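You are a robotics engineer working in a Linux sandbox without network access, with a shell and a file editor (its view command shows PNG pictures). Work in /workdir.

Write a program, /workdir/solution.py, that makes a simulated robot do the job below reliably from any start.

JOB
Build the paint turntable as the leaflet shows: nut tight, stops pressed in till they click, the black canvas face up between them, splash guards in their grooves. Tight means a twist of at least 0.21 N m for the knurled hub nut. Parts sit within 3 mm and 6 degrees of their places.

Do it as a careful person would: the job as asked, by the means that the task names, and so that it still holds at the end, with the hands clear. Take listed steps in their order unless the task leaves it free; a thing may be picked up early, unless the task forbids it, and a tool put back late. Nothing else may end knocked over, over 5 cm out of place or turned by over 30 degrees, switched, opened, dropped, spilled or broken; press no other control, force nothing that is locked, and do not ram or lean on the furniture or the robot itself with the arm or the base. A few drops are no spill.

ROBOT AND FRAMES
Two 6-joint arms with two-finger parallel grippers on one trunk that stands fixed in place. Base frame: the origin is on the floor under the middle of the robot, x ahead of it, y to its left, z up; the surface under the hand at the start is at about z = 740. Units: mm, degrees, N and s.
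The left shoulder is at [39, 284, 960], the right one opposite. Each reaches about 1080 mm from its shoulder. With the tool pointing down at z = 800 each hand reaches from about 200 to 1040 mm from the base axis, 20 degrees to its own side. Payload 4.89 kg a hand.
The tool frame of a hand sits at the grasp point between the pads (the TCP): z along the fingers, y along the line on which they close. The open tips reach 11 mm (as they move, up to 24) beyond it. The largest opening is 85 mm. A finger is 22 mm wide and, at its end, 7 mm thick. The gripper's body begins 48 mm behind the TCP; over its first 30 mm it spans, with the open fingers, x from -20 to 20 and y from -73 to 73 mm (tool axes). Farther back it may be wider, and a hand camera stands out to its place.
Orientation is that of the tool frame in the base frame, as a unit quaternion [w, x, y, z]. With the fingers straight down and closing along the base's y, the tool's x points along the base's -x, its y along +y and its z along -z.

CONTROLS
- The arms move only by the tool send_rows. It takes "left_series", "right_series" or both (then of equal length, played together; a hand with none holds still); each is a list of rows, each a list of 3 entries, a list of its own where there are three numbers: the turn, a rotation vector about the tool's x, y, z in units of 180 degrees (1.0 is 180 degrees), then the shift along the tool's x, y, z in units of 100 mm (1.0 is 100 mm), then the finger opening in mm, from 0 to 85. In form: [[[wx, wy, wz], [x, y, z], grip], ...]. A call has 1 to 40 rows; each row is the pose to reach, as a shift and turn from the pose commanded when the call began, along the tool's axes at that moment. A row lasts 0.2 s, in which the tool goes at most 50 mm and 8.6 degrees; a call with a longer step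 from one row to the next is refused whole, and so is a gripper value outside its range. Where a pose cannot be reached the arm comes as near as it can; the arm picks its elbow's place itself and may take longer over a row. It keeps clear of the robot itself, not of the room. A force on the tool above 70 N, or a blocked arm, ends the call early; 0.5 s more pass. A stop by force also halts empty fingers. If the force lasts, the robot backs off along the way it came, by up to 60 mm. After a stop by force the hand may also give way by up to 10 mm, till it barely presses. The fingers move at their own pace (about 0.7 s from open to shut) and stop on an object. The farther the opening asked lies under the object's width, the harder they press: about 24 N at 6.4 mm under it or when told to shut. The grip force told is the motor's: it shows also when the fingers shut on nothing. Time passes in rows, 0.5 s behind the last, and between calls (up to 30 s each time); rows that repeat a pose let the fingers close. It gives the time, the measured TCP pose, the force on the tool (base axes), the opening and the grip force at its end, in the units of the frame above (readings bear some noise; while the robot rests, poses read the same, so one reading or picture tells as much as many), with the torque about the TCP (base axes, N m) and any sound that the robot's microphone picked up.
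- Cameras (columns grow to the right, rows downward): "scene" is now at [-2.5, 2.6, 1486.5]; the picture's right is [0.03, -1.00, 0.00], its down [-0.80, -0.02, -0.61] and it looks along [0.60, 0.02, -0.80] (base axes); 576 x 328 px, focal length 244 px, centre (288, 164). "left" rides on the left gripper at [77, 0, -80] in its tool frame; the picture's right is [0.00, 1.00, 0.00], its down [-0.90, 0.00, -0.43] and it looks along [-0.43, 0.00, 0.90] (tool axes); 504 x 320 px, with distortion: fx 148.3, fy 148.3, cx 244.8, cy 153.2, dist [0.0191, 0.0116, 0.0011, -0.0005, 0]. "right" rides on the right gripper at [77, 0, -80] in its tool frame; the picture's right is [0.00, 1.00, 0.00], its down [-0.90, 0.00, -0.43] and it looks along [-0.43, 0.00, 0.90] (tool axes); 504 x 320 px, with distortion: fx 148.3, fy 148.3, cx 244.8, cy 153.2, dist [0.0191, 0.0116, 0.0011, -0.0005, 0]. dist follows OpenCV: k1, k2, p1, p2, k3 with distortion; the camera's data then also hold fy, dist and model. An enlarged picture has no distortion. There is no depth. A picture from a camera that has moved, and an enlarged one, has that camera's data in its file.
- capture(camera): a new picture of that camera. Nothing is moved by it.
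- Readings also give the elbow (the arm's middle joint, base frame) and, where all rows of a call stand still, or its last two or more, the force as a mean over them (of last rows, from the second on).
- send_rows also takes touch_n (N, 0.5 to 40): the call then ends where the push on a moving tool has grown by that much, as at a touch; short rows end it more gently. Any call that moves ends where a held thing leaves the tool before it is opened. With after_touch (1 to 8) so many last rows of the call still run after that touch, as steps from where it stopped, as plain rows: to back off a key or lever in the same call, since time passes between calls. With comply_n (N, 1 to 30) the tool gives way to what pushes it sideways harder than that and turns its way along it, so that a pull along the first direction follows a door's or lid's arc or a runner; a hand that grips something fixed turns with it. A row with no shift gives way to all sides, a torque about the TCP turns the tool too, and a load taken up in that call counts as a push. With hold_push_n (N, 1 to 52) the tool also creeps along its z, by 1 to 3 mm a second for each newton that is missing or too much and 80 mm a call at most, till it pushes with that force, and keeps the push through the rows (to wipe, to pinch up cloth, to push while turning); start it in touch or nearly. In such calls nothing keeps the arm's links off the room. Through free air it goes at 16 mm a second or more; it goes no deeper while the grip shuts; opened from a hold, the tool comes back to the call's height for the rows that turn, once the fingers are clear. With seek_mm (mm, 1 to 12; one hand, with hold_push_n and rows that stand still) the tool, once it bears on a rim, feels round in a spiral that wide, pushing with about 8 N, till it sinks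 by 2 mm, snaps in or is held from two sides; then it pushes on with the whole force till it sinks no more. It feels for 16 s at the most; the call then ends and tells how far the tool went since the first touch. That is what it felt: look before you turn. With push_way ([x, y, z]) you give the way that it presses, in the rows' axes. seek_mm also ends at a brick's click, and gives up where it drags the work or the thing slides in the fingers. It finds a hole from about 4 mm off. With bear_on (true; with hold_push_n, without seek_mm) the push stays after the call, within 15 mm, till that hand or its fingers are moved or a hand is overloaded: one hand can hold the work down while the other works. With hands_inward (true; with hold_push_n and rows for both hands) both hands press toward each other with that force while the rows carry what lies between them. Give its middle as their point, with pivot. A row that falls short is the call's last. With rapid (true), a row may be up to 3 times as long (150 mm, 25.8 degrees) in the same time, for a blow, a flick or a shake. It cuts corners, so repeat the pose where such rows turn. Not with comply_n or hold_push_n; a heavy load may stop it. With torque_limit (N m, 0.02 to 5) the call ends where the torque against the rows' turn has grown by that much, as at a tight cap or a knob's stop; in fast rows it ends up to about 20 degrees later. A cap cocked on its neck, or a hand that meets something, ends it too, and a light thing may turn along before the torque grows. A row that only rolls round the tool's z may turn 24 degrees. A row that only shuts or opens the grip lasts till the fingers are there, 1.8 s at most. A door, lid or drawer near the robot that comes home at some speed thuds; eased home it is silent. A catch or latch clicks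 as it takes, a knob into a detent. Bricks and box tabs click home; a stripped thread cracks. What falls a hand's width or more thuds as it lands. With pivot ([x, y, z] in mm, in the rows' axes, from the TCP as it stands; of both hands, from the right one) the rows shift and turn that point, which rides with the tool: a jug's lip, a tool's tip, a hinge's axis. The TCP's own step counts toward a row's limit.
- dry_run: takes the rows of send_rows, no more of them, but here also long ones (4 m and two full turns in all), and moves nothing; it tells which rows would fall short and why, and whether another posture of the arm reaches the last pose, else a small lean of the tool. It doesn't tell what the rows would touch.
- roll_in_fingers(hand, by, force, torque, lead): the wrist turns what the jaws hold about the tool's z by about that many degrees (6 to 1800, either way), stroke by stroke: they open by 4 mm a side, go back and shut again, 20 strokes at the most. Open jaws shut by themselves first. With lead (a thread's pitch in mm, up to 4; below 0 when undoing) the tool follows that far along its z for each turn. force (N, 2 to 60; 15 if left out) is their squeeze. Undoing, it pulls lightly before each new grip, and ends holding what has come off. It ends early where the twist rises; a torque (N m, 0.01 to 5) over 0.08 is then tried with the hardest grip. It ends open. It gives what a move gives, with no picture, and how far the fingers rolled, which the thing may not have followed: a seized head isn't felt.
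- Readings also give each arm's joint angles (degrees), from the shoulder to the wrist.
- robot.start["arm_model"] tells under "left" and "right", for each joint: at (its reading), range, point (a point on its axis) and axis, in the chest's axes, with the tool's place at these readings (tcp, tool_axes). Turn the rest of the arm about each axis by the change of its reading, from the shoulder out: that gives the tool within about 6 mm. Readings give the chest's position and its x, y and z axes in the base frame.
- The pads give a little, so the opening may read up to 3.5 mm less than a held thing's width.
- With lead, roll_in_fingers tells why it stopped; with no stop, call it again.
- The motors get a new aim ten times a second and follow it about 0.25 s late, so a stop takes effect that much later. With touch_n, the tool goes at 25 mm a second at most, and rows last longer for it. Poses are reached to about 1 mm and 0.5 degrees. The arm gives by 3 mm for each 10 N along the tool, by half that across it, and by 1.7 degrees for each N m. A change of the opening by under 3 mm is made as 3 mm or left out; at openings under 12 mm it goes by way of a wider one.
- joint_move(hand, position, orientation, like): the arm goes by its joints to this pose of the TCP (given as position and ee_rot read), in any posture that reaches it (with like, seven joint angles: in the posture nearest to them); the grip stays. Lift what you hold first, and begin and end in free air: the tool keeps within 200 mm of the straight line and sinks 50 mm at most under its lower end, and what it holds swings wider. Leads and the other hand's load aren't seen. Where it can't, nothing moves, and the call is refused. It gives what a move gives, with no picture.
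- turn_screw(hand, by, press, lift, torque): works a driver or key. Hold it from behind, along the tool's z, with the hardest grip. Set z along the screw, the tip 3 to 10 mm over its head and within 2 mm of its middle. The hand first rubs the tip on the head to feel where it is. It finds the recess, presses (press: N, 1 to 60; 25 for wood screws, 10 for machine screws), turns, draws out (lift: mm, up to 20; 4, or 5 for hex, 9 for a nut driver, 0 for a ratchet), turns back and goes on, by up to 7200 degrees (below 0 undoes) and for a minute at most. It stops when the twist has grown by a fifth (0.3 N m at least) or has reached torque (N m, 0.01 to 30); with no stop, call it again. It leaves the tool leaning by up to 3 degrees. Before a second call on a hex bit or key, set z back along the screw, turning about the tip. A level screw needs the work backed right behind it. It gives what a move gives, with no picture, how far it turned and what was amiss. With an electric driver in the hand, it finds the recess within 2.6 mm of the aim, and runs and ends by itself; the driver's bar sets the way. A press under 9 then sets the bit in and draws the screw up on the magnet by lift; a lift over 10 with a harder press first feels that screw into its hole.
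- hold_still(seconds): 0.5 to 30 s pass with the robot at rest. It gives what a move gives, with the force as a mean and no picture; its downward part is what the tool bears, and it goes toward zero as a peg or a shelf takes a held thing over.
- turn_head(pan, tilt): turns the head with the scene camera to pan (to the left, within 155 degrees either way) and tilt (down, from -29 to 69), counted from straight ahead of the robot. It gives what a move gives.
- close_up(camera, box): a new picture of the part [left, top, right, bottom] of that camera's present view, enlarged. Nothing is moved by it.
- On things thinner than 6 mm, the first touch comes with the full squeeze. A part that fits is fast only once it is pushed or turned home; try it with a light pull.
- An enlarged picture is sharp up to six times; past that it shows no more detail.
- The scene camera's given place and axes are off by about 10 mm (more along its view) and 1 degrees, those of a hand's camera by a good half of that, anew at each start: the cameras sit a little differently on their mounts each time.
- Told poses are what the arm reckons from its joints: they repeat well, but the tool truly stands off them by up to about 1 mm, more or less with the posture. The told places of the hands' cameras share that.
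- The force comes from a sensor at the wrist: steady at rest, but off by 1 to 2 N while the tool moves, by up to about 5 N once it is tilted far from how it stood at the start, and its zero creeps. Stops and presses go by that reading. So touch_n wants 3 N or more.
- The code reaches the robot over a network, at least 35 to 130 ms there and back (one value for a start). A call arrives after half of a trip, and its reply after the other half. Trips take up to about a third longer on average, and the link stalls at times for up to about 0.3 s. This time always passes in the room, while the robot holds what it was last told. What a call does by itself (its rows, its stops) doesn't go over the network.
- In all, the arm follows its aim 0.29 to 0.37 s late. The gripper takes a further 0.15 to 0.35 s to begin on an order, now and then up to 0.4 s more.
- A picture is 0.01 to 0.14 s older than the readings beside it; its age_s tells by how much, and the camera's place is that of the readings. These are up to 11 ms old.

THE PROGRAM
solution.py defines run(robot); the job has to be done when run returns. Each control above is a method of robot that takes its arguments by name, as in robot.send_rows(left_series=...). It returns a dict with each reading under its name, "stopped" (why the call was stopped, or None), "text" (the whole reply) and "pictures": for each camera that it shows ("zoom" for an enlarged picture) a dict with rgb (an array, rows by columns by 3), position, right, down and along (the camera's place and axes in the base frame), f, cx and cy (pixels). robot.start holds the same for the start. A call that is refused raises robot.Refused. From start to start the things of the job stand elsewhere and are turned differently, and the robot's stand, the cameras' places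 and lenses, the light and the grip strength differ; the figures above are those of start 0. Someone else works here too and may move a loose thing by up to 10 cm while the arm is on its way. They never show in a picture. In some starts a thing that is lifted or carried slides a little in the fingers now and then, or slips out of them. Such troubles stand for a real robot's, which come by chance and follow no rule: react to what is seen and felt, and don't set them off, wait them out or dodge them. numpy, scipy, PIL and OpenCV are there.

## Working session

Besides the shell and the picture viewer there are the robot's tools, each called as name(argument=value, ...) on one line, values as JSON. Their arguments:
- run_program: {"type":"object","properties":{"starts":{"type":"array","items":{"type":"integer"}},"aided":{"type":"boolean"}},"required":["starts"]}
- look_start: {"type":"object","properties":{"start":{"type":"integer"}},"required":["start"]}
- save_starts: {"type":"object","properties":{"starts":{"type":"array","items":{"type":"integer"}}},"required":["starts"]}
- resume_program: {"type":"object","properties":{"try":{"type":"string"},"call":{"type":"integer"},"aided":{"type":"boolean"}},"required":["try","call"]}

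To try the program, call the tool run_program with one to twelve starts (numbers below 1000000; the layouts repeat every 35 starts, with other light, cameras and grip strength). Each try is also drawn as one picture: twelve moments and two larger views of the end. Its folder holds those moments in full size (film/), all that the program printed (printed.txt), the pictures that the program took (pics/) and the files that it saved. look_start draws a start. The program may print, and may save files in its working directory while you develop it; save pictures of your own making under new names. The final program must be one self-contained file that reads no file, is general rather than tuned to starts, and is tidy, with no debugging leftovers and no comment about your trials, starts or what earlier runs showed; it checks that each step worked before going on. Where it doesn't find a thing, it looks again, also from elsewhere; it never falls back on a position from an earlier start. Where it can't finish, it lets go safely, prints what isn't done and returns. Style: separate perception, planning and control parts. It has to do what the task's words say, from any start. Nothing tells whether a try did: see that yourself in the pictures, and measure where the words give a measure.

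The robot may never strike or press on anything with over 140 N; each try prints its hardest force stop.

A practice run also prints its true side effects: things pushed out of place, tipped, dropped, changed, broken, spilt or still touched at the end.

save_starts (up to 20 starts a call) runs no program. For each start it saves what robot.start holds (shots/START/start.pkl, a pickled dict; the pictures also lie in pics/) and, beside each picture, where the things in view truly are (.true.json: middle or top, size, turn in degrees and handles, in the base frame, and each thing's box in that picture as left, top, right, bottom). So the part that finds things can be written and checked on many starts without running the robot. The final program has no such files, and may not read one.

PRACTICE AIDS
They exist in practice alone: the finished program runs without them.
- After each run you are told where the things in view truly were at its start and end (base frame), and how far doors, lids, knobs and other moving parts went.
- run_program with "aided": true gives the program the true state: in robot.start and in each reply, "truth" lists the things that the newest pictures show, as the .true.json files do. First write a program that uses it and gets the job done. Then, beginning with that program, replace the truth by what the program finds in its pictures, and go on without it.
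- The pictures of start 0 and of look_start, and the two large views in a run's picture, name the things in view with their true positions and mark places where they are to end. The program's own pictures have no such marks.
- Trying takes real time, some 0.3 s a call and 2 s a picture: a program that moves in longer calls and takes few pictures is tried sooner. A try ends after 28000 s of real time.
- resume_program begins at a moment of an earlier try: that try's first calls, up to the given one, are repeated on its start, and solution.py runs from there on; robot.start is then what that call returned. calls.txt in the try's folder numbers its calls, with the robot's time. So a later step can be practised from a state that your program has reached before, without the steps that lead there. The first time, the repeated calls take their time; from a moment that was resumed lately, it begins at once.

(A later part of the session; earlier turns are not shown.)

run_program(starts=[37,40,44,47], aided=true)

```text
start 37: the program ran to its end; ended at 2269 s after 966 calls; force stops 0; side effects: none; picture: runs/030_start37/film.png
truly, at the start (base frame, mm): turntable base middle [655.0, -60.0, 783.0], turned -180.0 degrees; wide washer middle [841.0, 71.0, 759.0], turned 180.0 degrees; wide washer middle [841.0, -1.0, 759.0], turned 180.0 degrees; thrust bearing middle [360.0, -46.0, 745.0], turned 95.0 degrees; turntable hub middle [459.0, -36.0, 768.0], turned 66.0 degrees; orange cross arm middle [981.0, -98.0, 747.0], turned -166.0 degrees; green cross arm middle [992.0, -226.0, 747.0], turned 144.0 degrees; black primed canvas middle [975.0, 20.0, 789.0], turned -180.0 degrees; splash guard middle [360.0, -103.0, 793.0], turned -180.0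 degrees; splash guard middle [360.0, -137.0, 793.0], turned -180.0 degrees; splash guard middle [360.0, -173.0, 793.0], turned -180.0 degrees; splash guard middle [360.0, -207.0, 793.0], turned -180.0 degrees; knurled hub nut middle [261.0, 19.0, 747.0], turned 2.0 degrees; canvas stop middle [446.0, 85.0, 761.0], turned -180.0 degrees; canvas stop middle [392.0, 85.0, 761.0], turned -180.0 degrees; canvas stop middle [338.0, 85.0, 761.0], turned -180.0 degrees
truly, at the end (base frame, mm): turntable base middle [654.0, -59.0, 783.0], turned -180.0 degrees; wide washer middle [654.0, -59.0, 760.0], turned -49.0 degrees; wide washer middle [654.0, -59.0, 758.0], turned 167.0 degrees; thrust bearing middle [360.0, -46.0, 745.0], turned 95.0 degrees; turntable hub middle [459.0, -36.0, 768.0], turned 66.0 degrees; orange cross arm middle [981.0, -98.0, 747.0], turned -166.0 degrees; green cross arm middle [992.0, -226.0, 747.0], turned 144.0 degrees; black primed canvas middle [975.0, 20.0, 789.0], turned -180.0 degrees; splash guard middle [654.0, -182.0, 804.0], turned -180.0 degrees; splash guard middle [532.0, -60.0, 804.0], turned 90.0 degrees; splash guard middle [654.0, 64.0, 804.0], turned -180.0 degrees; splash guard middle [777.0, -59.0, 804.0], turned 90.0 degrees; knurled hub nut middle [261.0, 19.0, 747.0], turned 2.0 degrees; canvas stop middle [446.0, 85.0, 761.0], turned 15.0 degrees; canvas stop middle [392.0, 86.0, 761.0], turned -180.0 degrees; canvas stop middle [338.0, 85.0, 761.0], turned -180.0 degrees
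[52] Again: exp, as the left arm does not reach [833. -80. 818.].
[86] washer: dropped
[106] washer: the fingers did not get round it
[118] Again: exp, as stopped in row 1 (left hand): the held thing left the tool; the commanded pose is now the measured one.
[127] washer: what the left hand held slipped out
[141] washer: the fingers did not get round it
[155] washer: the fingers did not get round it
[168] washer: what the left hand held slipped out
[204] stop: dropped
[217] stop: the fingers did not get round it
[290] stop: it is not where it was seen
[760] Again: exp, as the splash guard does not go onto its seat.

start 40: the program ran to its end; ended at 1722 s after 769 calls; force stops 0; side effects: none; picture: runs/030_start40/film.png
truly, at the start (base frame, mm): turntable base middle [705.0, -110.0, 783.0], turned 180.0 degrees; wide washer middle [891.0, 21.0, 759.0], turned 180.0 degrees; wide washer middle [891.0, -51.0, 759.0], turned 180.0 degrees; thrust bearing middle [402.0, -51.0, 745.0], turned 101.0 degrees; turntable hub middle [513.0, -73.0, 768.0], turned -105.0 degrees; orange cross arm middle [988.0, 77.0, 747.0], turned -178.0 degrees; green cross arm middle [1028.0, -166.0, 747.0], turned 9.0 degrees; black primed canvas middle [1025.0, -30.0, 789.0], turned 180.0 degrees; splash guard middle [410.0, -153.0, 793.0], turned 180.0 degrees; splash guard middle [410.0, -188.0, 793.0], turned 180.0 degrees; splash guard middle [410.0, -223.0, 793.0], turned 180.0 degrees; splash guard middle [410.0, -258.0, 793.0], turned 180.0 degrees; knurled hub nut middle [285.0, -66.0, 747.0], turned -172.0 degrees; canvas stop middle [496.0, 35.0, 761.0], turned 180.0 degrees; canvas stop middle [442.0, 35.0, 761.0], turned 180.0 degrees;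 canvas stop middle [388.0, 35.0, 761.0], turned 180.0 degrees
truly, at the end (base frame, mm): turntable base middle [705.0, -110.0, 783.0], turned 180.0 degrees; wide washer middle [705.0, -111.0, 758.0], turned -70.0 degrees; thrust bearing middle [402.0, -51.0, 745.0], turned 101.0 degrees; turntable hub middle [513.0, -73.0, 768.0], turned -105.0 degrees; orange cross arm middle [988.0, 77.0, 747.0], turned -178.0 degrees; green cross arm middle [1028.0, -166.0, 747.0], turned 9.0 degrees; black primed canvas middle [1025.0, -30.0, 789.0], turned 180.0 degrees; splash guard middle [705.0, -233.0, 804.0], turned 180.0 degrees; splash guard middle [582.0, -111.0, 804.0], turned 90.0 degrees; splash guard middle [706.0, 12.0, 804.0], turned 180.0 degrees; splash guard middle [827.0, -111.0, 804.0], turned -90.0 degrees; knurled hub nut middle [285.0, -66.0, 747.0], turned -172.0 degrees; canvas stop middle [496.0, 35.0, 761.0], turned 180.0 degrees; canvas stop middle [442.0, 35.0, 761.0], turned 180.0 degrees; canvas stop middle [388.0, 35.0, 761.0], turned 180.0 degrees; canvas stop middle [334.0, 35.0, 761.0], turned 180.0 degrees
[59] washer: dropped
[71] washer: the fingers did not get round it
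[83] washer: the fingers did not get round it
[95] washer: the fingers did not get round it
[107] washer: the fingers did not get round it
[119] washer: the fingers did not get round it
[131] washer: the fingers did not get round it
[143] washer: the fingers did not get round it
[155] washer: the fingers did not get round it
[167] washer: the fingers did not get round it
[173] FAILED Missing('the washer cannot be mounted')
[184] washer: dropped
[218] Again: exp, as the left arm does not reach [ 884. -209.  841.].

start 44: the program ran to its end; ended at 3386 s after 1691 calls; force stops 0; side effects: none; picture: runs/030_start44/film.png
truly, at the start (base frame, mm): turntable base middle [705.0, -110.0, 783.0], turned -180.0 degrees; wide washer middle [891.0, 21.0, 759.0], turned 180.0 degrees; wide washer middle [891.0, -51.0, 759.0], turned 180.0 degrees; thrust bearing middle [439.0, -354.0, 745.0], turned -101.0 degrees; turntable hub middle [444.0, -65.0, 768.0], turned -120.0 degrees; orange cross arm middle [1003.0, -178.0, 747.0], turned 156.0 degrees; green cross arm middle [977.0, -343.0, 747.0], turned 109.0 degrees; black primed canvas middle [1025.0, -30.0, 789.0], turned -180.0 degrees; splash guard middle [410.0, -153.0, 793.0], turned -180.0 degrees; splash guard middle [410.0, -187.0, 793.0], turned -180.0 degrees; splash guard middle [410.0, -223.0, 793.0], turned -180.0 degrees; splash guard middle [410.0, -257.0, 793.0], turned -180.0 degrees; knurled hub nut middle [360.0, -78.0, 747.0], turned -138.0 degrees; canvas stop middle [496.0, 35.0, 761.0], turned -180.0 degrees; canvas stop middle [442.0, 35.0, 761.0], turned -180.0 degrees; canvas stop middle [388.0, 35.0, 761.0], turned -180.0 degrees
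truly, at the end (base frame, mm): turntable base middle [705.0, -110.0, 783.0], turned -180.0 degrees; wide washer middle [858.0, 9.0, 741.0], turned 178.0 degrees; wide washer middle [705.0, -111.0, 758.0], turned 120.0 degrees; thrust bearing middle [439.0, -354.0, 745.0], turned -101.0 degrees; turntable hub middle [444.0, -65.0, 768.0], turned -120.0 degrees; orange cross arm middle [1003.0, -178.0, 747.0], turned 156.0 degrees; green cross arm middle [977.0, -343.0, 747.0], turned 109.0 degrees; black primed canvas middle [1025.0, -30.0, 789.0], turned -180.0 degrees; splash guard middle [704.0, -233.0, 804.0], turned -180.0 degrees; splash guard middle [582.0, -111.0, 804.0], turned 90.0 degrees; splash guard middle [705.0, 12.0, 804.0], turned -180.0 degrees; splash guard middle [828.0, -109.0, 804.0], turned -90.0 degrees; knurled hub nut middle [360.0, -78.0, 747.0], turned -138.0 degrees; canvas stop middle [551.0, -30.0, 753.0], turned -90.0 degrees; canvas stop middle [442.0, 35.0, 761.0], turned -180.0 degrees; canvas stop middle [388.0, 35.0, 761.0], turned -180.0 degrees
[64] washer: dropped
[76] washer: the fingers did not get round it
[88] washer: the fingers did not get round it
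[100] washer: the fingers did not get round it
[112] washer: the fingers did not get round it
[124] washer: the fingers did not get round it
[136] washer: the fingers did not get round it
[168] washer: dropped
[181] FAILED Cramped('no hand can get at the washer')
[190] stop: dropped
[200] FAILED Cramped('no hand can get at the stop')
[811] Again: exp, as the splash guard does not go onto its seat.
[1117] Again: exp, as the splash guard does not go onto its seat.
[1430] Again: exp, as the splash guard does not go onto its seat.
[1583] splash guard: what the right hand held slipped out

start 47: the program ran to its end; ended at 2960 s after 1334 calls; force stops 0; side effects: none; picture: runs/030_start47/film.png
truly, at the start (base frame, mm): turntable base middle [655.0, 90.0, 783.0], turned 180.0 degrees; wide washer middle [841.0, 221.0, 759.0], turned 180.0 degrees; wide washer middle [841.0, 149.0, 759.0], turned 180.0 degrees; thrust bearing middle [326.0, 137.0, 745.0], turned -166.0 degrees; turntable hub middle [525.0, 271.0, 768.0], turned 179.0 degrees; orange cross arm middle [979.0, 55.0, 747.0], turned 9.0 degrees; green cross arm middle [956.0, -101.0, 747.0], turned -58.0 degrees; black primed canvas middle [975.0, 170.0, 789.0], turned 180.0 degrees; splash guard middle [360.0, 47.0, 793.0], turned 180.0 degrees; splash guard middle [360.0, 12.0, 793.0], turned 180.0 degrees; splash guard middle [360.0, -23.0, 793.0], turned 180.0 degrees; splash guard middle [360.0, -58.0, 793.0], turned 180.0 degrees; knurled hub nut middle [244.0, 125.0, 747.0], turned -119.0 degrees; canvas stop middle [446.0, 235.0, 761.0], turned 180.0 degrees; canvas stop middle [392.0, 235.0, 761.0], turned 180.0 degrees; canvas stop middle [338.0, 235.0, 761.0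], turned 180.0 degrees
truly, at the end (base frame, mm): turntable base middle [655.0, 90.0, 783.0], turned 180.0 degrees; wide washer middle [655.0, 89.0, 760.0], turned -171.0 degrees; wide washer middle [655.0, 90.0, 758.0], turned -134.0 degrees; thrust bearing middle [326.0, 137.0, 745.0], turned -166.0 degrees; turntable hub middle [525.0, 271.0, 768.0], turned 179.0 degrees; orange cross arm middle [979.0, 55.0, 747.0], turned 9.0 degrees; green cross arm middle [956.0, -101.0, 747.0], turned -58.0 degrees; black primed canvas middle [975.0, 170.0, 789.0], turned 180.0 degrees; splash guard middle [656.0, 212.0, 804.0], turned -180.0 degrees; splash guard middle [533.0, 89.0, 804.0], turned 90.0 degrees; splash guard middle [656.0, -33.0, 804.0], turned 180.0 degrees; splash guard middle [778.0, 89.0, 804.0], turned 90.0 degrees; knurled hub nut middle [244.0, 125.0, 747.0], turned -119.0 degrees; canvas stop middle [506.0, 141.0, 752.0], turned -23.0 degrees; canvas stop middle [392.0, 235.0, 761.0], turned 180.0 degrees; canvas stop middle [338.0, 235.0, 761.0], turned 180.0 degrees
[50] washer: dropped
[62] washer: the fingers did not get round it
[74] washer: the fingers did not get round it
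[86] washer: the fingers did not get round it
[98] washer: the fingers did not get round it
[111] washer: the fingers did not get round it
[123] washer: the fingers did not get round it
[138] washer: the fingers did not get round it
[153] washer: the fingers did not get round it
[184] washer: dropped
[216] stop: dropped
[276] FAILED Cramped('no hand can get at the stop')
[811] Again: exp, as the splash guard does not go onto its seat.
[813] splash guard: it is not where it was seen
[1185] splash guard: it is not where it was seen
```

```bash
cd /workdir; grep -n "ERR" runs/030_start40/log.txt | head -3; awk '/ERR/{f=1} f' runs/030_start40/log.txt | grep -v "send_rows" | head -60 | sed 's/  */ /g' | cut -c1-170
```

```text
120:[230 594s] ERR (0, 0, 0, 0)
312:[458 1081s] ERR (0, 2, 0, 0)
402:[571 1312s] ERR (1.5, 0, 0, 0)
[230 594s] ERR (0, 0, 0, 0)
[232 606s] plan splash guard right cost 1.2 wide 22 
[233 606s] sight r splash guard merit 0.99 sup 0.99 col 0.91 shown 1.00 n 120 (1 fits) moved [2.63 1.18] 0.0 | err [1.8 0.5 0.5] yaw 0.0 truetilt 0
[236 612s] seize r splash guard True width 4.7 force 23.5 tool [ 394.6 -257.9 842.5] [ 0. -0. -1.]
[239 620s] sight r base merit 0.91 sup 0.91 col 0.98 shown 0.59 n 259 (1 fits) moved [ 2.88 -0.71] 0.1 | err [ 1.6 -0. 0.5] yaw 0.1 truetilt 0
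[243 637s] load r splash guard merit 0.87 sup 0.87 col 1.00 shown 0.31 n 128 (2 fits) hold change [-0.24 0.4 -1.12] [ 0. 0.19 -0.01] | err [-0. 2. 1.5] yaw 0.0 truetilt 0
[245 640s] load_at [-1.4 0.45 -0.09] [-0.1, -0.4, -1.4] [0.05, -0.01, 0.01] z 925.3 off [-0.02 0.15 0.38]
[246 641s] load_at [-1.8 1.18 0.91] [0.6, -0.8, -1.8] [0.13, 0.1, 0.0] z 923.3 off [ 0.08 0.05 -0.12]
[247 643s] load_at [-1.3 1.36 0.09] [0.1, -1.1, -1.3] [0.15, 0.01, 0.01] z 923.3 off [0.28 0.35 0.48]
[248 645s] load_at [-1.3 0.73 1.55] [0.7, -0.5, -1.3] [0.08, 0.17, -0.01] z 922.3 off [ 0.18 0.35 -0.82]
[249 647s] load_at [-0.7 -0.09 0.73] [0.3, -0.1, -0.7] [-0.01, 0.08, 0.02] z 923.3 off [-0.32 -0.45 0.28]
[250 649s] load_at [-0.3 0.09 0.09] [0.1, -0.2, -0.3] [0.01, 0.01, 0.0] z 923.3 off [-0.12 0.05 0.58]
[251 651s] load_at [-0.1 -0.18 1.91] [-0.9, 0.1, -0.1] [-0.02, 0.21, -0.13] z 923.3 off [-0.02 0.15 -1.12]
[252 653s] load_at [-0.7 2.45 0.91] [0.6, -1.8, -0.7] [0.27, 0.1, 0.01] z 923.3 off [0.18 0.05 0.38]
[253 656s] load_at [-0.9 0.45 -0.45] [-0.5, -1.1, -0.9] [0.05, -0.05, -0.01] z 923.3 off [-0.52 -0.55 0.08]
[254 657s] load_at [ 1.6 0.73 -0.18] [-0.3, -2.1, 1.6] [0.08, -0.02, -0.01] z 922.3 off [-0.12 0.45 1.28]
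[255 659s] load_at [ 0.3 -0.18 1. ] [0.7, 0.9, 0.3] [-0.02, 0.11, 0.02] z 923.3 off [ 0.58 -0.05 -0.92]
[256 661s] load_at [-0.2 -0.27 1.36] [1.0, -0.9, -0.2] [-0.03, 0.15, 0.02] z 923.3 off [-0.82 -0.45 -0.12]
[257 664s] load_at [-1.6 2. 0. ] [0.0, -1.7, -1.6] [0.22, 0.0, 0.01] z 923.3 off [ 0.68 0.45 -0.22]
[258 666s] load_at [-0.9 2.27 0.09] [0.2, -0.9, -0.9] [0.25, 0.01, -0.02] z 923.3 off [ 0.08 -0.15 0.48]
[259 668s] load_at [-1.2 1.91 1.18] [0.9, -1.4, -1.2] [0.21, 0.13, 0.01] z 923.3 off [-0.32 0.45 -0.72]
[260 670s] load_at [-1.6 1.91 -0.09] [-0.2, -1.5, -1.6] [0.21, -0.01, 0.01] z 923.3 off [-0.02 -0.25 0.48]
[261 672s] load_at [-0.7 0.64 0.73] [0.4, -0.4, -0.7] [0.07, 0.08, 0.02] z 923.3 off [-0.02 0.25 -0.22]
[262 674s] load_at [ 0.6 -0.73 0.09] [0.6, -0.5, 0.6] [-0.08, 0.01, 0.05] z 923.3 off [-0.32 -0.45 0.28]
[263 676s] load_at [-0.4 1.55 0.73] [0.5, -1.2, -0.4] [0.17, 0.08, 0.04] z 923.3 off [ 0.58 0.25 -0.12]
[264 679s] load_at [-1.2 0.45 0.27] [0.2, -0.3, -1.2] [0.05, 0.03, 0.0] z 923.3 off [-0.32 0.25 -0.42]
[265 680s] load_at [1. 0.73 2.18] [-0.9, 0.2, 1.0] [0.08, 0.24, -0.05] z 922.3 off [-0.12 0.25 0.58]
[266 682s] load_at [-1.2 0.82 1.09] [0.7, -0.7, -1.2] [0.09, 0.12, -0.02] z 923.3 off [ 0.08 -0.55 -0.62]
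[267 684s] load_at [-0.5 2.18 -0.45] [-0.6, -1.0, -0.5] [0.24, -0.05, 0.01] z 923.3 off [0.08 0.25 0.28]
[268 687s] load_at [-1.4 0.36 0.73] [0.5, -0.6, -1.4] [0.04, 0.08, 0.02] z 923.3 off [-0.22 0.35 -0.22]
[269 688s] load_at [ 1.2 -1.91 1.27] [-0.2, 0.3, 1.2] [-0.21, 0.14, -0.05] z 922.3 off [0.18 0.15 0.78]
[270 690s] load_at [ 0.4 -0.36 0.55] [0.1, -0.2, 0.4] [-0.04, 0.06, -0.02] z 923.3 off [-0.22 -0.15 -0.22]
[270 690s] entry at probe None
[270 690s] lower False off [ 0.62 -2.21 70.77]
[273 693s] sight r base merit 0.91 sup 0.91 col 0.93 shown 0.58 n 255 (1 fits) moved [ 0.1 -0.24] -0.0 | err [ 1.7 -0.2 0.5] yaw 0.0 truetilt 0
[278 711s] load r splash guard merit 0.89 sup 0.89 col 1.00 shown 0.32 n 128 (2 fits) hold change [ 0.7 -0.04 -0.06] [ 0.08 0.31 -0.01] | err [-0.3 1.7 0.8] yaw 0.0 truet
[280 714s] load_at [-1.3 1.18 0.18] [0.2, -1.1, -1.3] [0.13, 0.02, 0.01] z 925.2 off [-0.84 0.04 0.14]
[281 715s] load_at [ 0.2 -0.18 1. ] [0.6, -1.3, 0.2] [-0.02, 0.11, 0.01] z 923.2 off [0.26 0.34 0.24]
[282 717s] load_at [ 1.6 -1.45 0.55] [0.3, 0.6, 1.6] [-0.16, 0.06, -0.01] z 923.2 off [ 0.26 -0.15 0.24]
[283 720s] load_at [ 2.2 -2.18 -0.73] [-0.5, 0.4, 2.2] [-0.24, -0.08, 0.0] z 923.2 off [-0.34 0.33 0.34]
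[284 722s] load_at [ 2. -1.09 1.09] [0.7, 0.0, 2.0] [-0.12, 0.12, 0.02] z 923.2 off [-0.43 -0.46 0.64]
[285 724s] load_at [ 1.4 -2. 1. ] [0.6, 0.3, 1.4] [-0.22, 0.11, -0.01] z 923.2 off [ 0.25 0.64 -0.36]
[286 726s] load_at [ 1.6 -2. 0.27] [0.2, 0.1, 1.6] [-0.22, 0.03, 0.0] z 923.2 off [-0.03 -0.55 0.24]
[287 728s] load_at [ 1.6 -1.55 1.45] [1.1, -0.1, 1.6] [-0.17, 0.16, 0.01] z 923.2 off [-0.33 0.33 0.44]
[288 730s] load_at [ 3.1 -1.45 0.91] [0.9, 0.5, 3.1] [-0.16, 0.1, 0.01] z 923.2 off [0.55 0.05 0.14]
[289 733s] load_at [ 2.4 -0.36 1.36] [-0.8, -0.4, 2.4] [-0.04, 0.15, 0.05] z 923.2 off [-0.25 -0.07 -0.26]
[290 735s] load_at [1.5 2.82 0.82] [0.2, -1.7, 1.5] [0.31, 0.09, 0.02] z 923.2 off [-0.14 0.06 -0.66]
[291 737s] load_at [0.5 1.18 2. ] [-0.7, -0.4, 0.5] [0.13, 0.22, 0.16] z 923.2 off [-0.64 0.12 -0.36]
[292 739s] load_at [0.6 0. 0.27] [0.3, -1.1, 0.6] [0.0, 0.03, -0.01] z 923.2 off [ 1.47 -0.14 -0.16]
[293 741s] load_at [ 1.4 -1. 0.45] [0.7, 0.2, 1.4] [-0.11, 0.05, 0.03] z 923.2 off [-0.53 0.12 0.14]
[294 744s] load_at [-1.2 0.64 0.18] [0.2, -0.6, -1.2] [0.07, 0.02, 0.0] z 923.2 off [-0.05 -0.24 -0.16]
[295 745s] load_at [1. 1.36 0.73] [1.4, 0.5, 1.0] [0.15, 0.08, -0.11] z 922.2 off [-0.25 0.16 0.04]
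[296 747s] load_at [1.3 1.36 0.27] [0.0, 0.2, 1.3] [0.15, 0.03, 0.01] z 923.2 off [-0.15 0.02 0.24]
[297 749s] load_at [0.8 0.18 1. ] [-0.1, -0.4, 0.8] [0.02, 0.11, 0.02] z 923.2 off [-0.02 0.14 -0.06]
[298 752s] load_at [ 0.1 -0.18 0.18] [0.3, -0.2, 0.1] [-0.02, 0.02, 0.0] z 923.2 off [ 0.14 -0.26 -0.16]
[299 754s] load_at [-0.9 1.18 0.64] [0.5, -1.0, -0.9] [0.13, 0.07, 0.01] z 923.2 off [-0.12 -0.05 -0.66]
[300 755s] load_at [-0.7 1.09 0.55] [0.5, -0.9, -0.7] [0.12, 0.06, 0.02] z 922.2 off [-0.12 -0.05 0.34]
[301 757s] load_at [-0.3 -0.55 1.55] [-0.5, -0.4, -0.3] [-0.06, 0.17, -0.09] z 921.2 off [-0.72 -0.05 0.34]
[302 759s] load_at [2. 1. 0.] [0.2, -1.1, 2.0] [0.11, 0.0, 0.0] z 923.2 off [1.18 0.53 0.34]
[303 761s] load_at [-0.7 -1.45 0.27] [0.0, 1.0, -0.7] [-0.16, 0.03, 0.02] z 923.2 off [-0.46 0.15 -0.66]
```

```bash
cd /workdir; for s in 37 40 44 47; do echo == $s; grep -E "ERR|entry|lower|load . splash" runs/030_start$s/log.txt | awk '/ERR/{f=1} f' | sed -e 's/merit.*| err/err/; s/  */ /g' | cut -c1-90 | paste -sd' ' | sed 's/\[[0-9]* [0-9]*s\] //g; s/load . splash guard/G/g; s/entry at probe/P/g; s/truetilt/t/g; s/ERR/\nERR/g; s/lower /L/g' | cut -c1-900; done
```

```text
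== 37

ERR (0, 0, 0, 0) G err [ 0.8 0.4 -0.4] yaw 0.4 t 0 P None LFalse off [-1.27 1.52 71.38] G err [0.2 0.3 0.7] yaw 0.3 t 0 P None LFalse off [-0.44 2.88 66.76] G err [0.9 0.7 0.2] yaw -0.4 t 2 P None LFalse off [-1.72 1.74 70.61] G err [0.9 1. 0.2] yaw 0.4 t 0 P (0, (0, 0)) LTrue off [-0.26 -0.54 0.13] 
ERR (0, 2, 0, 0) G err [-0.4 -0.5 1.1] yaw 0.3 t 0 P None LFalse off [ 0.39 0.07 69.42] G err [-0.3 -0.4 1.2] yaw -0.4 t 0 P None LFalse off [-2.19 -1.18 71.34] G err [-0.1 -1.2 1.3] yaw -0.6 t 1 P None LFalse off [-2.24 -0.88 71.33] G err [-0.4 -1.2 2.3] yaw 0.3 t 0 P None LFalse off [-2.74 -0.35 69.64] G err [-0.4 -1.5 1.9] yaw -0.4 t 0 P None LFalse off [-2.25 -0.98 69.75] G err [-0.2 -1.4 2.2] yaw -0.4 t 0 P None LFalse off [-1.99 -1.23 70.31] G err [-0.7 -0.9 1.8] yaw -0.4 t 1 P None LFalse off [-0.2 -0.02 70.88] G err [-0.8 -2.3 3.1] yaw 0.0 t 0 P None LFalse off [-2.78 -0.23 69.75] G err [-0. -2.7 2.8] yaw 0.3 t 0 LTrue off [ 0.24 -1.98 4.33] 
ERR (0, 2, 0, 0) G err [-0.9 -0.1 0.7] yaw 0.4 t 0 P None LFalse off [-1.3 0.38 70.12] G err [-0.7 -0.4 1.8] yaw -0.5 t 0 P None LFalse off [-3.38 -1.64 69.42] G err [-0.4 -0.4 1.6] yaw -0.4 t 0 P (2, (0, -1.1)) LTrue off [ 0.51 -1.35 1.91] 
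ERR (1.5, 0, 0, 0) G err [ 0.4 0.3 -0. ] yaw 0.3 t 0 P (19, (-2, 1.1)) LTrue off [ 1.88 2.28 -0.41] 
ERR (0, 0, 0, 0.5) G err [-0.3 0. 1.3] yaw 0.2 t 0 P (20, (-2, -1.1)) LTrue off [-0.98 -1.54 1.9 ]
== 40

ERR (0, 0, 0, 0) G err [-0. 2. 1.5] yaw 0.0 t 0 P None LFalse off [ 0.62 -2.21 70.77] G err [-0.3 1.7 0.8] yaw 0.0 t 1 P None LFalse off [ 0.74 -2.91 70.96] G err [-0.3 2.3 1.4] yaw 0.0 t 1 P None LFalse off [ 0.74 -1.31 70.78] G err [-0.4 0.9 1.4] yaw 0.1 t 0 P None LFalse off [ 0.89 -2.16 70.9 ] G err [-0.1 1.9 1.4] yaw 0.4 t 0 P None LFalse off [ 0.66 -2.92 70.53] G err [-0.2 0.5 2.1] yaw 0.4 t 0 P (19, (-2, 1.1)) LTrue off [-1.32 -2.01 1.82] 
ERR (0, 2, 0, 0) G err [ 0.2 -1.2 0.2] yaw 0.2 t 0 P None LFalse off [-3.18 -0.99 67.59] G err [-0.2 -0.6 1. ] yaw -0.1 t 2 P None LFalse off [-1.86 -0.92 70.62] G err [-0.5 -1. 0.5] yaw -0.3 t 0 P (0, (0, 0)) LTrue off [ 0.65 -0.29 0.72] 
ERR (1.5, 0, 0, 0) G err [-0.2 -1.1 0.8] yaw -0.2 t 2 P None LFalse off [-1.34 2.95 70.44] G err [-0.2 -1. 0. ] yaw 0.2 t 1 P (3, (1, 0)) LTrue off [-0.24 -1.28 0.14] 
ERR (0, 0, 0, 0.5) G err [ 1.4 0.4 -0.1] yaw -0.1 t 1 P None LFalse off [-2.82 -1.31 69.74] G err [ 1.7 0.5 -0.2] yaw -0.5 t 0 P None LFalse off [-2.64 -0.41 69.79] G err [ 1.5 -0.1 -0.4] yaw -0.1 t 2 P (2, (0, -1.1)) LTrue off [ 0.1 -1.09 -0.31]
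== 44

ERR (0, 0, 0, 0) G err [-0.2 0.7 1.3] yaw 0.3 t 2 P None LFalse off [ 1.21 -3.66 70.49] G err [0.1 0.5 0.6] yaw -0.1 t 0 P None LFalse off [ 0.77 -3.4 69.66] G err [0.8 0.8 0.9] yaw 0.3 t 0 P None LFalse off [ 0.56 -1.29 71.13] G err [ 1.4 -0. 0.6] yaw 0.2 t 0 P (2, (0, -1.1)) LTrue off [1.51 0.71 0.68] 
ERR (0, 2, 0, 0) G err [-5.5 0.1 0.9] yaw 0.1 t 0 P None LFalse off [-3.25 -0.79 69.74] G err [-0.2 -0.6 0.2] yaw 0.0 t 1 P None LFalse off [-2.25 -0.2 69.85] G err [ 0.7 -0.8 0.5] yaw 0.1 t 0 P None LFalse off [-1.77 -0.47 70.65] G err [ 0.4 -0.4 1.3] yaw 0.4 t 0 P (10, (0, -2.2)) LTrue off [ 0.53 -2.16 1.03] 
ERR (1.5, 0, 0, 0) G err [-0.4 0.4 0.9] yaw -0.1 t 2 P None LFalse off [-0.86 3.27 69.89] G err [ 0.3 -0.9 1.8] yaw 0.2 t 0 P None LFalse off [-0.36 2.19 70.36] G err [-0.5 -1. 1.6] yaw 1.0 t 1 P None LFalse off [-0.28 2.09 69.46] G err [-0.7 -0.5 1.8] yaw 0.1 t 1 P None LFalse off [-1.11 3.64 70.1 ] G err [-1.5 -0.7 1.9] yaw 0.8 t 0 P None LFalse off [-0.85 2.81 70.7 ] G err [-1.3 -0.2 1.7] yaw 0.0 t 1 P None LFalse off [-0.58 1.76 70.87] G err [-1.3 -0.2 2.3] yaw 0.5 t 1 P None LFalse off [-1.41 0.81 70.88] G err [-1.2 -0.9 2.1] yaw -0.1 t 0 P None LFalse off [-0.71 1.16 69.79] G err [ 1.5 -1.4 3.1] yaw 0.2 t 0 LTrue off [-0.01 -0.05 3.68] 
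ERR (1.5, 0, 0, 0) G err [0.2 0. 1.7] yaw -0.4 t 0 P None LFalse off [-1.12 2.47 69. ] G err [-0.2 0.2 1.3] yaw 0.2 t 0 P None LFalse off [ 0.56 1.76 70.23] G err [-0.9 -0.4 1.1] yaw -0.3 t 0 P None LFalse off [-0.76 1.69 69.27] G err [-0.3 -0.2 1. ] yaw 0.2 t 1 P None LFalse off [-0.99 2.74 70.18] G err [-1.1 0.1 1.6] yaw 0.5 t 0 P None LFalse off [ 0.02 1.62 70.02] G err [-0.4 -0.9 1.5] yaw 0.0 t 0 P None LFalse off [-0.43 1.72 67.01] G err [-0.5 -0.5 1.8] yaw -0.2 t 0 P None LFalse off [-0.43 2. 70.28] G err [-0.7 -0.2 1.7] yaw -0.1 t 0 P None LFalse off [-0.57 2.18 70.13] G err [ 0.9 -0.7 3.3] yaw -0.2 t 1 LTrue off [ 0.13 -0.82 3.11] 
ERR (1.5, 0, 0, 0) G err [-0.5 -0.6 1.2] yaw -0.3 t 0 P None LFalse off [-1.59 1.47 71.23] G err [-0.7 -0.9 1.6] yaw 0.0 t 0 P None LFalse off [-0.52 2.42 67.49] G err [-0.1 -0.5 1.3] yaw -0.1 t 1 P None LFalse off [-1.24 1.65 69.4 ] G err [-0.7 0.1 1.3] yaw -0.3 t 0 P None LFalse off [-0.06 1.14 72.12] G err [-0.4 0.1 1.5] yaw -0.1 t 0 P None LFalse off [-0.24 1.6 69.15] G err [-0.9 0.1 1.9] yaw -0.2 t 0 P None LFalse off [ 0.13 1.96 69.68] G err [-0.4 -0.3 1.3] yaw 0.0 t 1 P None LFalse off [-1.27 2.14 70.69] G err [-0.4 -0.3 2.1] yaw -0.1 t 0 P None LFalse off [ 1.71 4.25 71.35] G err [ 0.6 -0.9 2.9] yaw -0.1 t 0 LTrue off [ 0.08 -0.63 3.4 ] 
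ERR (1.5, 0, 0, 0) G err [-0.4 -0.1 1.5] yaw -0.3 t 2 P None LFalse off [-1.66 0.95 64.08] G err [-1.1 -0.1 1.8] yaw -0.2 t 1 P None LFalse off [-1.33 3.54 69.1 ] G err [-0.9 -0.2 1.9] yaw 0.0 t 1 P None LFalse off [-1.44 1.9 69.85] G err [-0.3 -0.6 2.1] yaw -0.3 t 1 P (12, (1, -2.2)) LTrue off [-2.16 -0.97 2.36] 
ERR (0, 0, 0, 0.5) G err [ 1.4 -0.2 -0.5] yaw 0.1 t 0 P None LFalse off [-2.01 -0.28 68.76] G err [ 0.9 -0.3 -0.9] yaw 0.1 t 0 P (8, (-1, -1.1)) LTrue off [-0.98 -1.38 -0.84]
== 47

ERR (0, 0, 0, 0) G err [-0.2 -1.1 0.8] yaw -0.4 t 0 P None LFalse off [-0.56 1.22 70.25] G err [-0.4 -1. 0.9] yaw 0.2 t 0 P None LFalse off [-0.39 2.02 67.24] G err [ 0.2 -1. 1.3] yaw -0.2 t 2 P None LFalse off [-1.39 1.47 68.65] G err [-0.4 -1.3 1.9] yaw 0.3 t 0 P None LFalse off [-1.26 1.2 69.16] G err [ 0.2 -0.4 1.1] yaw -0.2 t 0 P (0, (0, 0)) LTrue off [ 0.86 -0.13 1.04] 
ERR (0, 2, 0, 0) G err [ 0.2 -1.3 1. ] yaw 0.0 t 0 P None LFalse off [-1.37 -0.21 70.11] G err [ 0.8 -1.8 1.4] yaw 0.2 t 0 P None LFalse off [-2.96 -1.05 69.94] G err [ 0.4 -1.7 0.8] yaw -0.3 t 0 P None LFalse off [-1.4 -0.75 69.05] G err [ 0.4 -1.6 1.5] yaw 0.2 t 1 P None LFalse off [-2.38 -0.55 70.66] G err [ 0.4 -1.8 1.2] yaw -0.1 t 0 P None LFalse off [-1.42 -0.29 69.66] G err [ 0.1 -1.7 1.1] yaw 0.2 t 0 P None LFalse off [-1.76 -1.78 65.68] G err [ 0.2 -2.5 2.3] yaw 0.1 t 2 P None LFalse off [-2.31 -0.5 71.46] G err [ 1. -2.7 2.2] yaw -0.1 t 0 P None LFalse off [-2.47 -1.19 70.19] G err [ 1.1 -2.6 1.7] yaw 0.0 t 0 LFalse off [-0.14 0.91 23.86] G err [ 1. -1.3 2.1] yaw 0.0 t 0 LTrue off [-0.2 -1.37 1.5 ] 
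ERR (0, 2, 0, 0) G err [-0.1 -1. 0.4] yaw -0.5 t 2 P None LFalse off [-2.27 -0.86 71.41] G err [ 0.2 -1.5 1.8] yaw 0.1 t 0 P None LFalse off [-1.6 -0.82 70.19] G err [ 0.5 -0.6 1. ] yaw -0.2 t 0 P None LFalse off [-1.85 -0.88 70.84] G err [ 1. -0.5 1. ] yaw 0.5 t 0 P None LFalse off [-2.08 -0.91 70.4 ] G err [ 0.5 -0.8 1.9] yaw 0.3 t 0 P None LFalse off [-2.2 -0.72 69.53] G err [ 0.6 -0.9 1.6] yaw -0.1 t 0 P None LFalse off [-1.08 -1.19 68.68] G err [ 0.5 -1.7 1.9] yaw -0.0 t 0 P (6, (1, -1.1)) LTrue off [ 2.12 -0.99 1.39] 
ERR (1.5, 0, 0, 0) G err [ 0.6 -0.5 0.8] yaw -0.3 t 0 P None LFalse off [-0.93 2.17 65.51] G err [ 0.7 -0.9 -0. ] yaw 0.3 t 0 P (3, (1, 0)) LTrue off [-0.21 -1.02 0.11] 
ERR (0, 0, 0, 0.5) G err [-0.3 -1. 0.7] yaw -0.2 t 0 P None LFalse off [-1.89 -0.38 68.91] G err [ 0.4 -1.7 0.7] yaw 0.0 t 0 P None LFalse off [-2.2 -1.47 68.08] G err [ 0.2 -1.7 1.7] yaw -0.3 t 0 P (2, (0, -1.1)) LTrue off [ 0.75 -0.71 1.48]
```

```bash
cd /workdir; ls; wc -l src/*; ls runs | tail -8; cat lg.sh; cat mk.py
```

```text
cal.pkl
dev.py
dev_tail.py
dv.py
ed.py
exp_lib.py
f1.txt
f2.txt
fake.py
lg.sh
lib0.py
meas.py
mk.py
mk_exp.sh
mont.py
pics
reach_lib.py
reach_test.py
reach_test2.py
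runs
shots
solution.py
src
src_026
src_027
src_028
src_030
start0
t1.py
t10.py
t11.py
t12.py
t13.py
t14.py
t15.py
t16.py
t17.py
t18.py
t19.py
t2.py
t20.py
t21.py
t22.py
t23.py
t24.py
t25.py
t26.py
t27.py
t28.py
t29.py
t3.py
t30.py
t31.py
t32.py
t4.py
t5.py
t6.py
t7.py
t8.py
t9.py
truth_list.py
v
x_drop.py
x_exp2.py
x_light.py
    16 src/a_head.py
   160 src/b_geom.py
   177 src/c_kit.py
   314 src/d_see.py
   110 src/e_kin.py
   475 src/f_plan.py
   277 src/g_control.py
   346 src/h_look.py
   218 src/i_carry.py
   282 src/j_job.py
  2375 total
028_start12
029_start37
029_start40
029_start44
030_start37
030_start40
030_start44
030_start47
#!/bin/bash
# lg.sh run [from] [to] : compact log
awk -v a=${2:-0} -v b=${3:-99999} '{n=substr($1,2)+0; if(n>=a && n<=b) print}' runs/$1/log.txt | grep -v "send_rows\|load_at" | sed -e 's/splash guard/guard/; s/merit [0-9.]* //; s/ shown [0-9.]*//; s/  */ /g; s/hold change/hc/; s/truetilt/tt/' | cut -c1-${4:-170}
"""mk.py [final] | [state.json] [last_step] [extra.py]"""
import sys,os,json
src=''.join(open('src/'+f).read() for f in sorted(os.listdir('src')) if f.endswith('.py'))
a=sys.argv[1:]
if 'final' not in a:
    st=[x for x in a if x.endswith('.json')]; last=[int(x) for x in a if x.isdigit()]; ex=[x for x in a if x.endswith('.py')]
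    R=json.load(open(st[0])) if st else None
    src+='\nRESUME = %r\nLAST = %d\n'%(R,last[0] if last else 99)+open('dev_tail.py').read()+''.join(open(x).read() for x in ex)
    if R: print('resume at call',R['n'],'step',R['step'])
open('solution.py','w').write(src); compile(src,'solution.py','exec')
```

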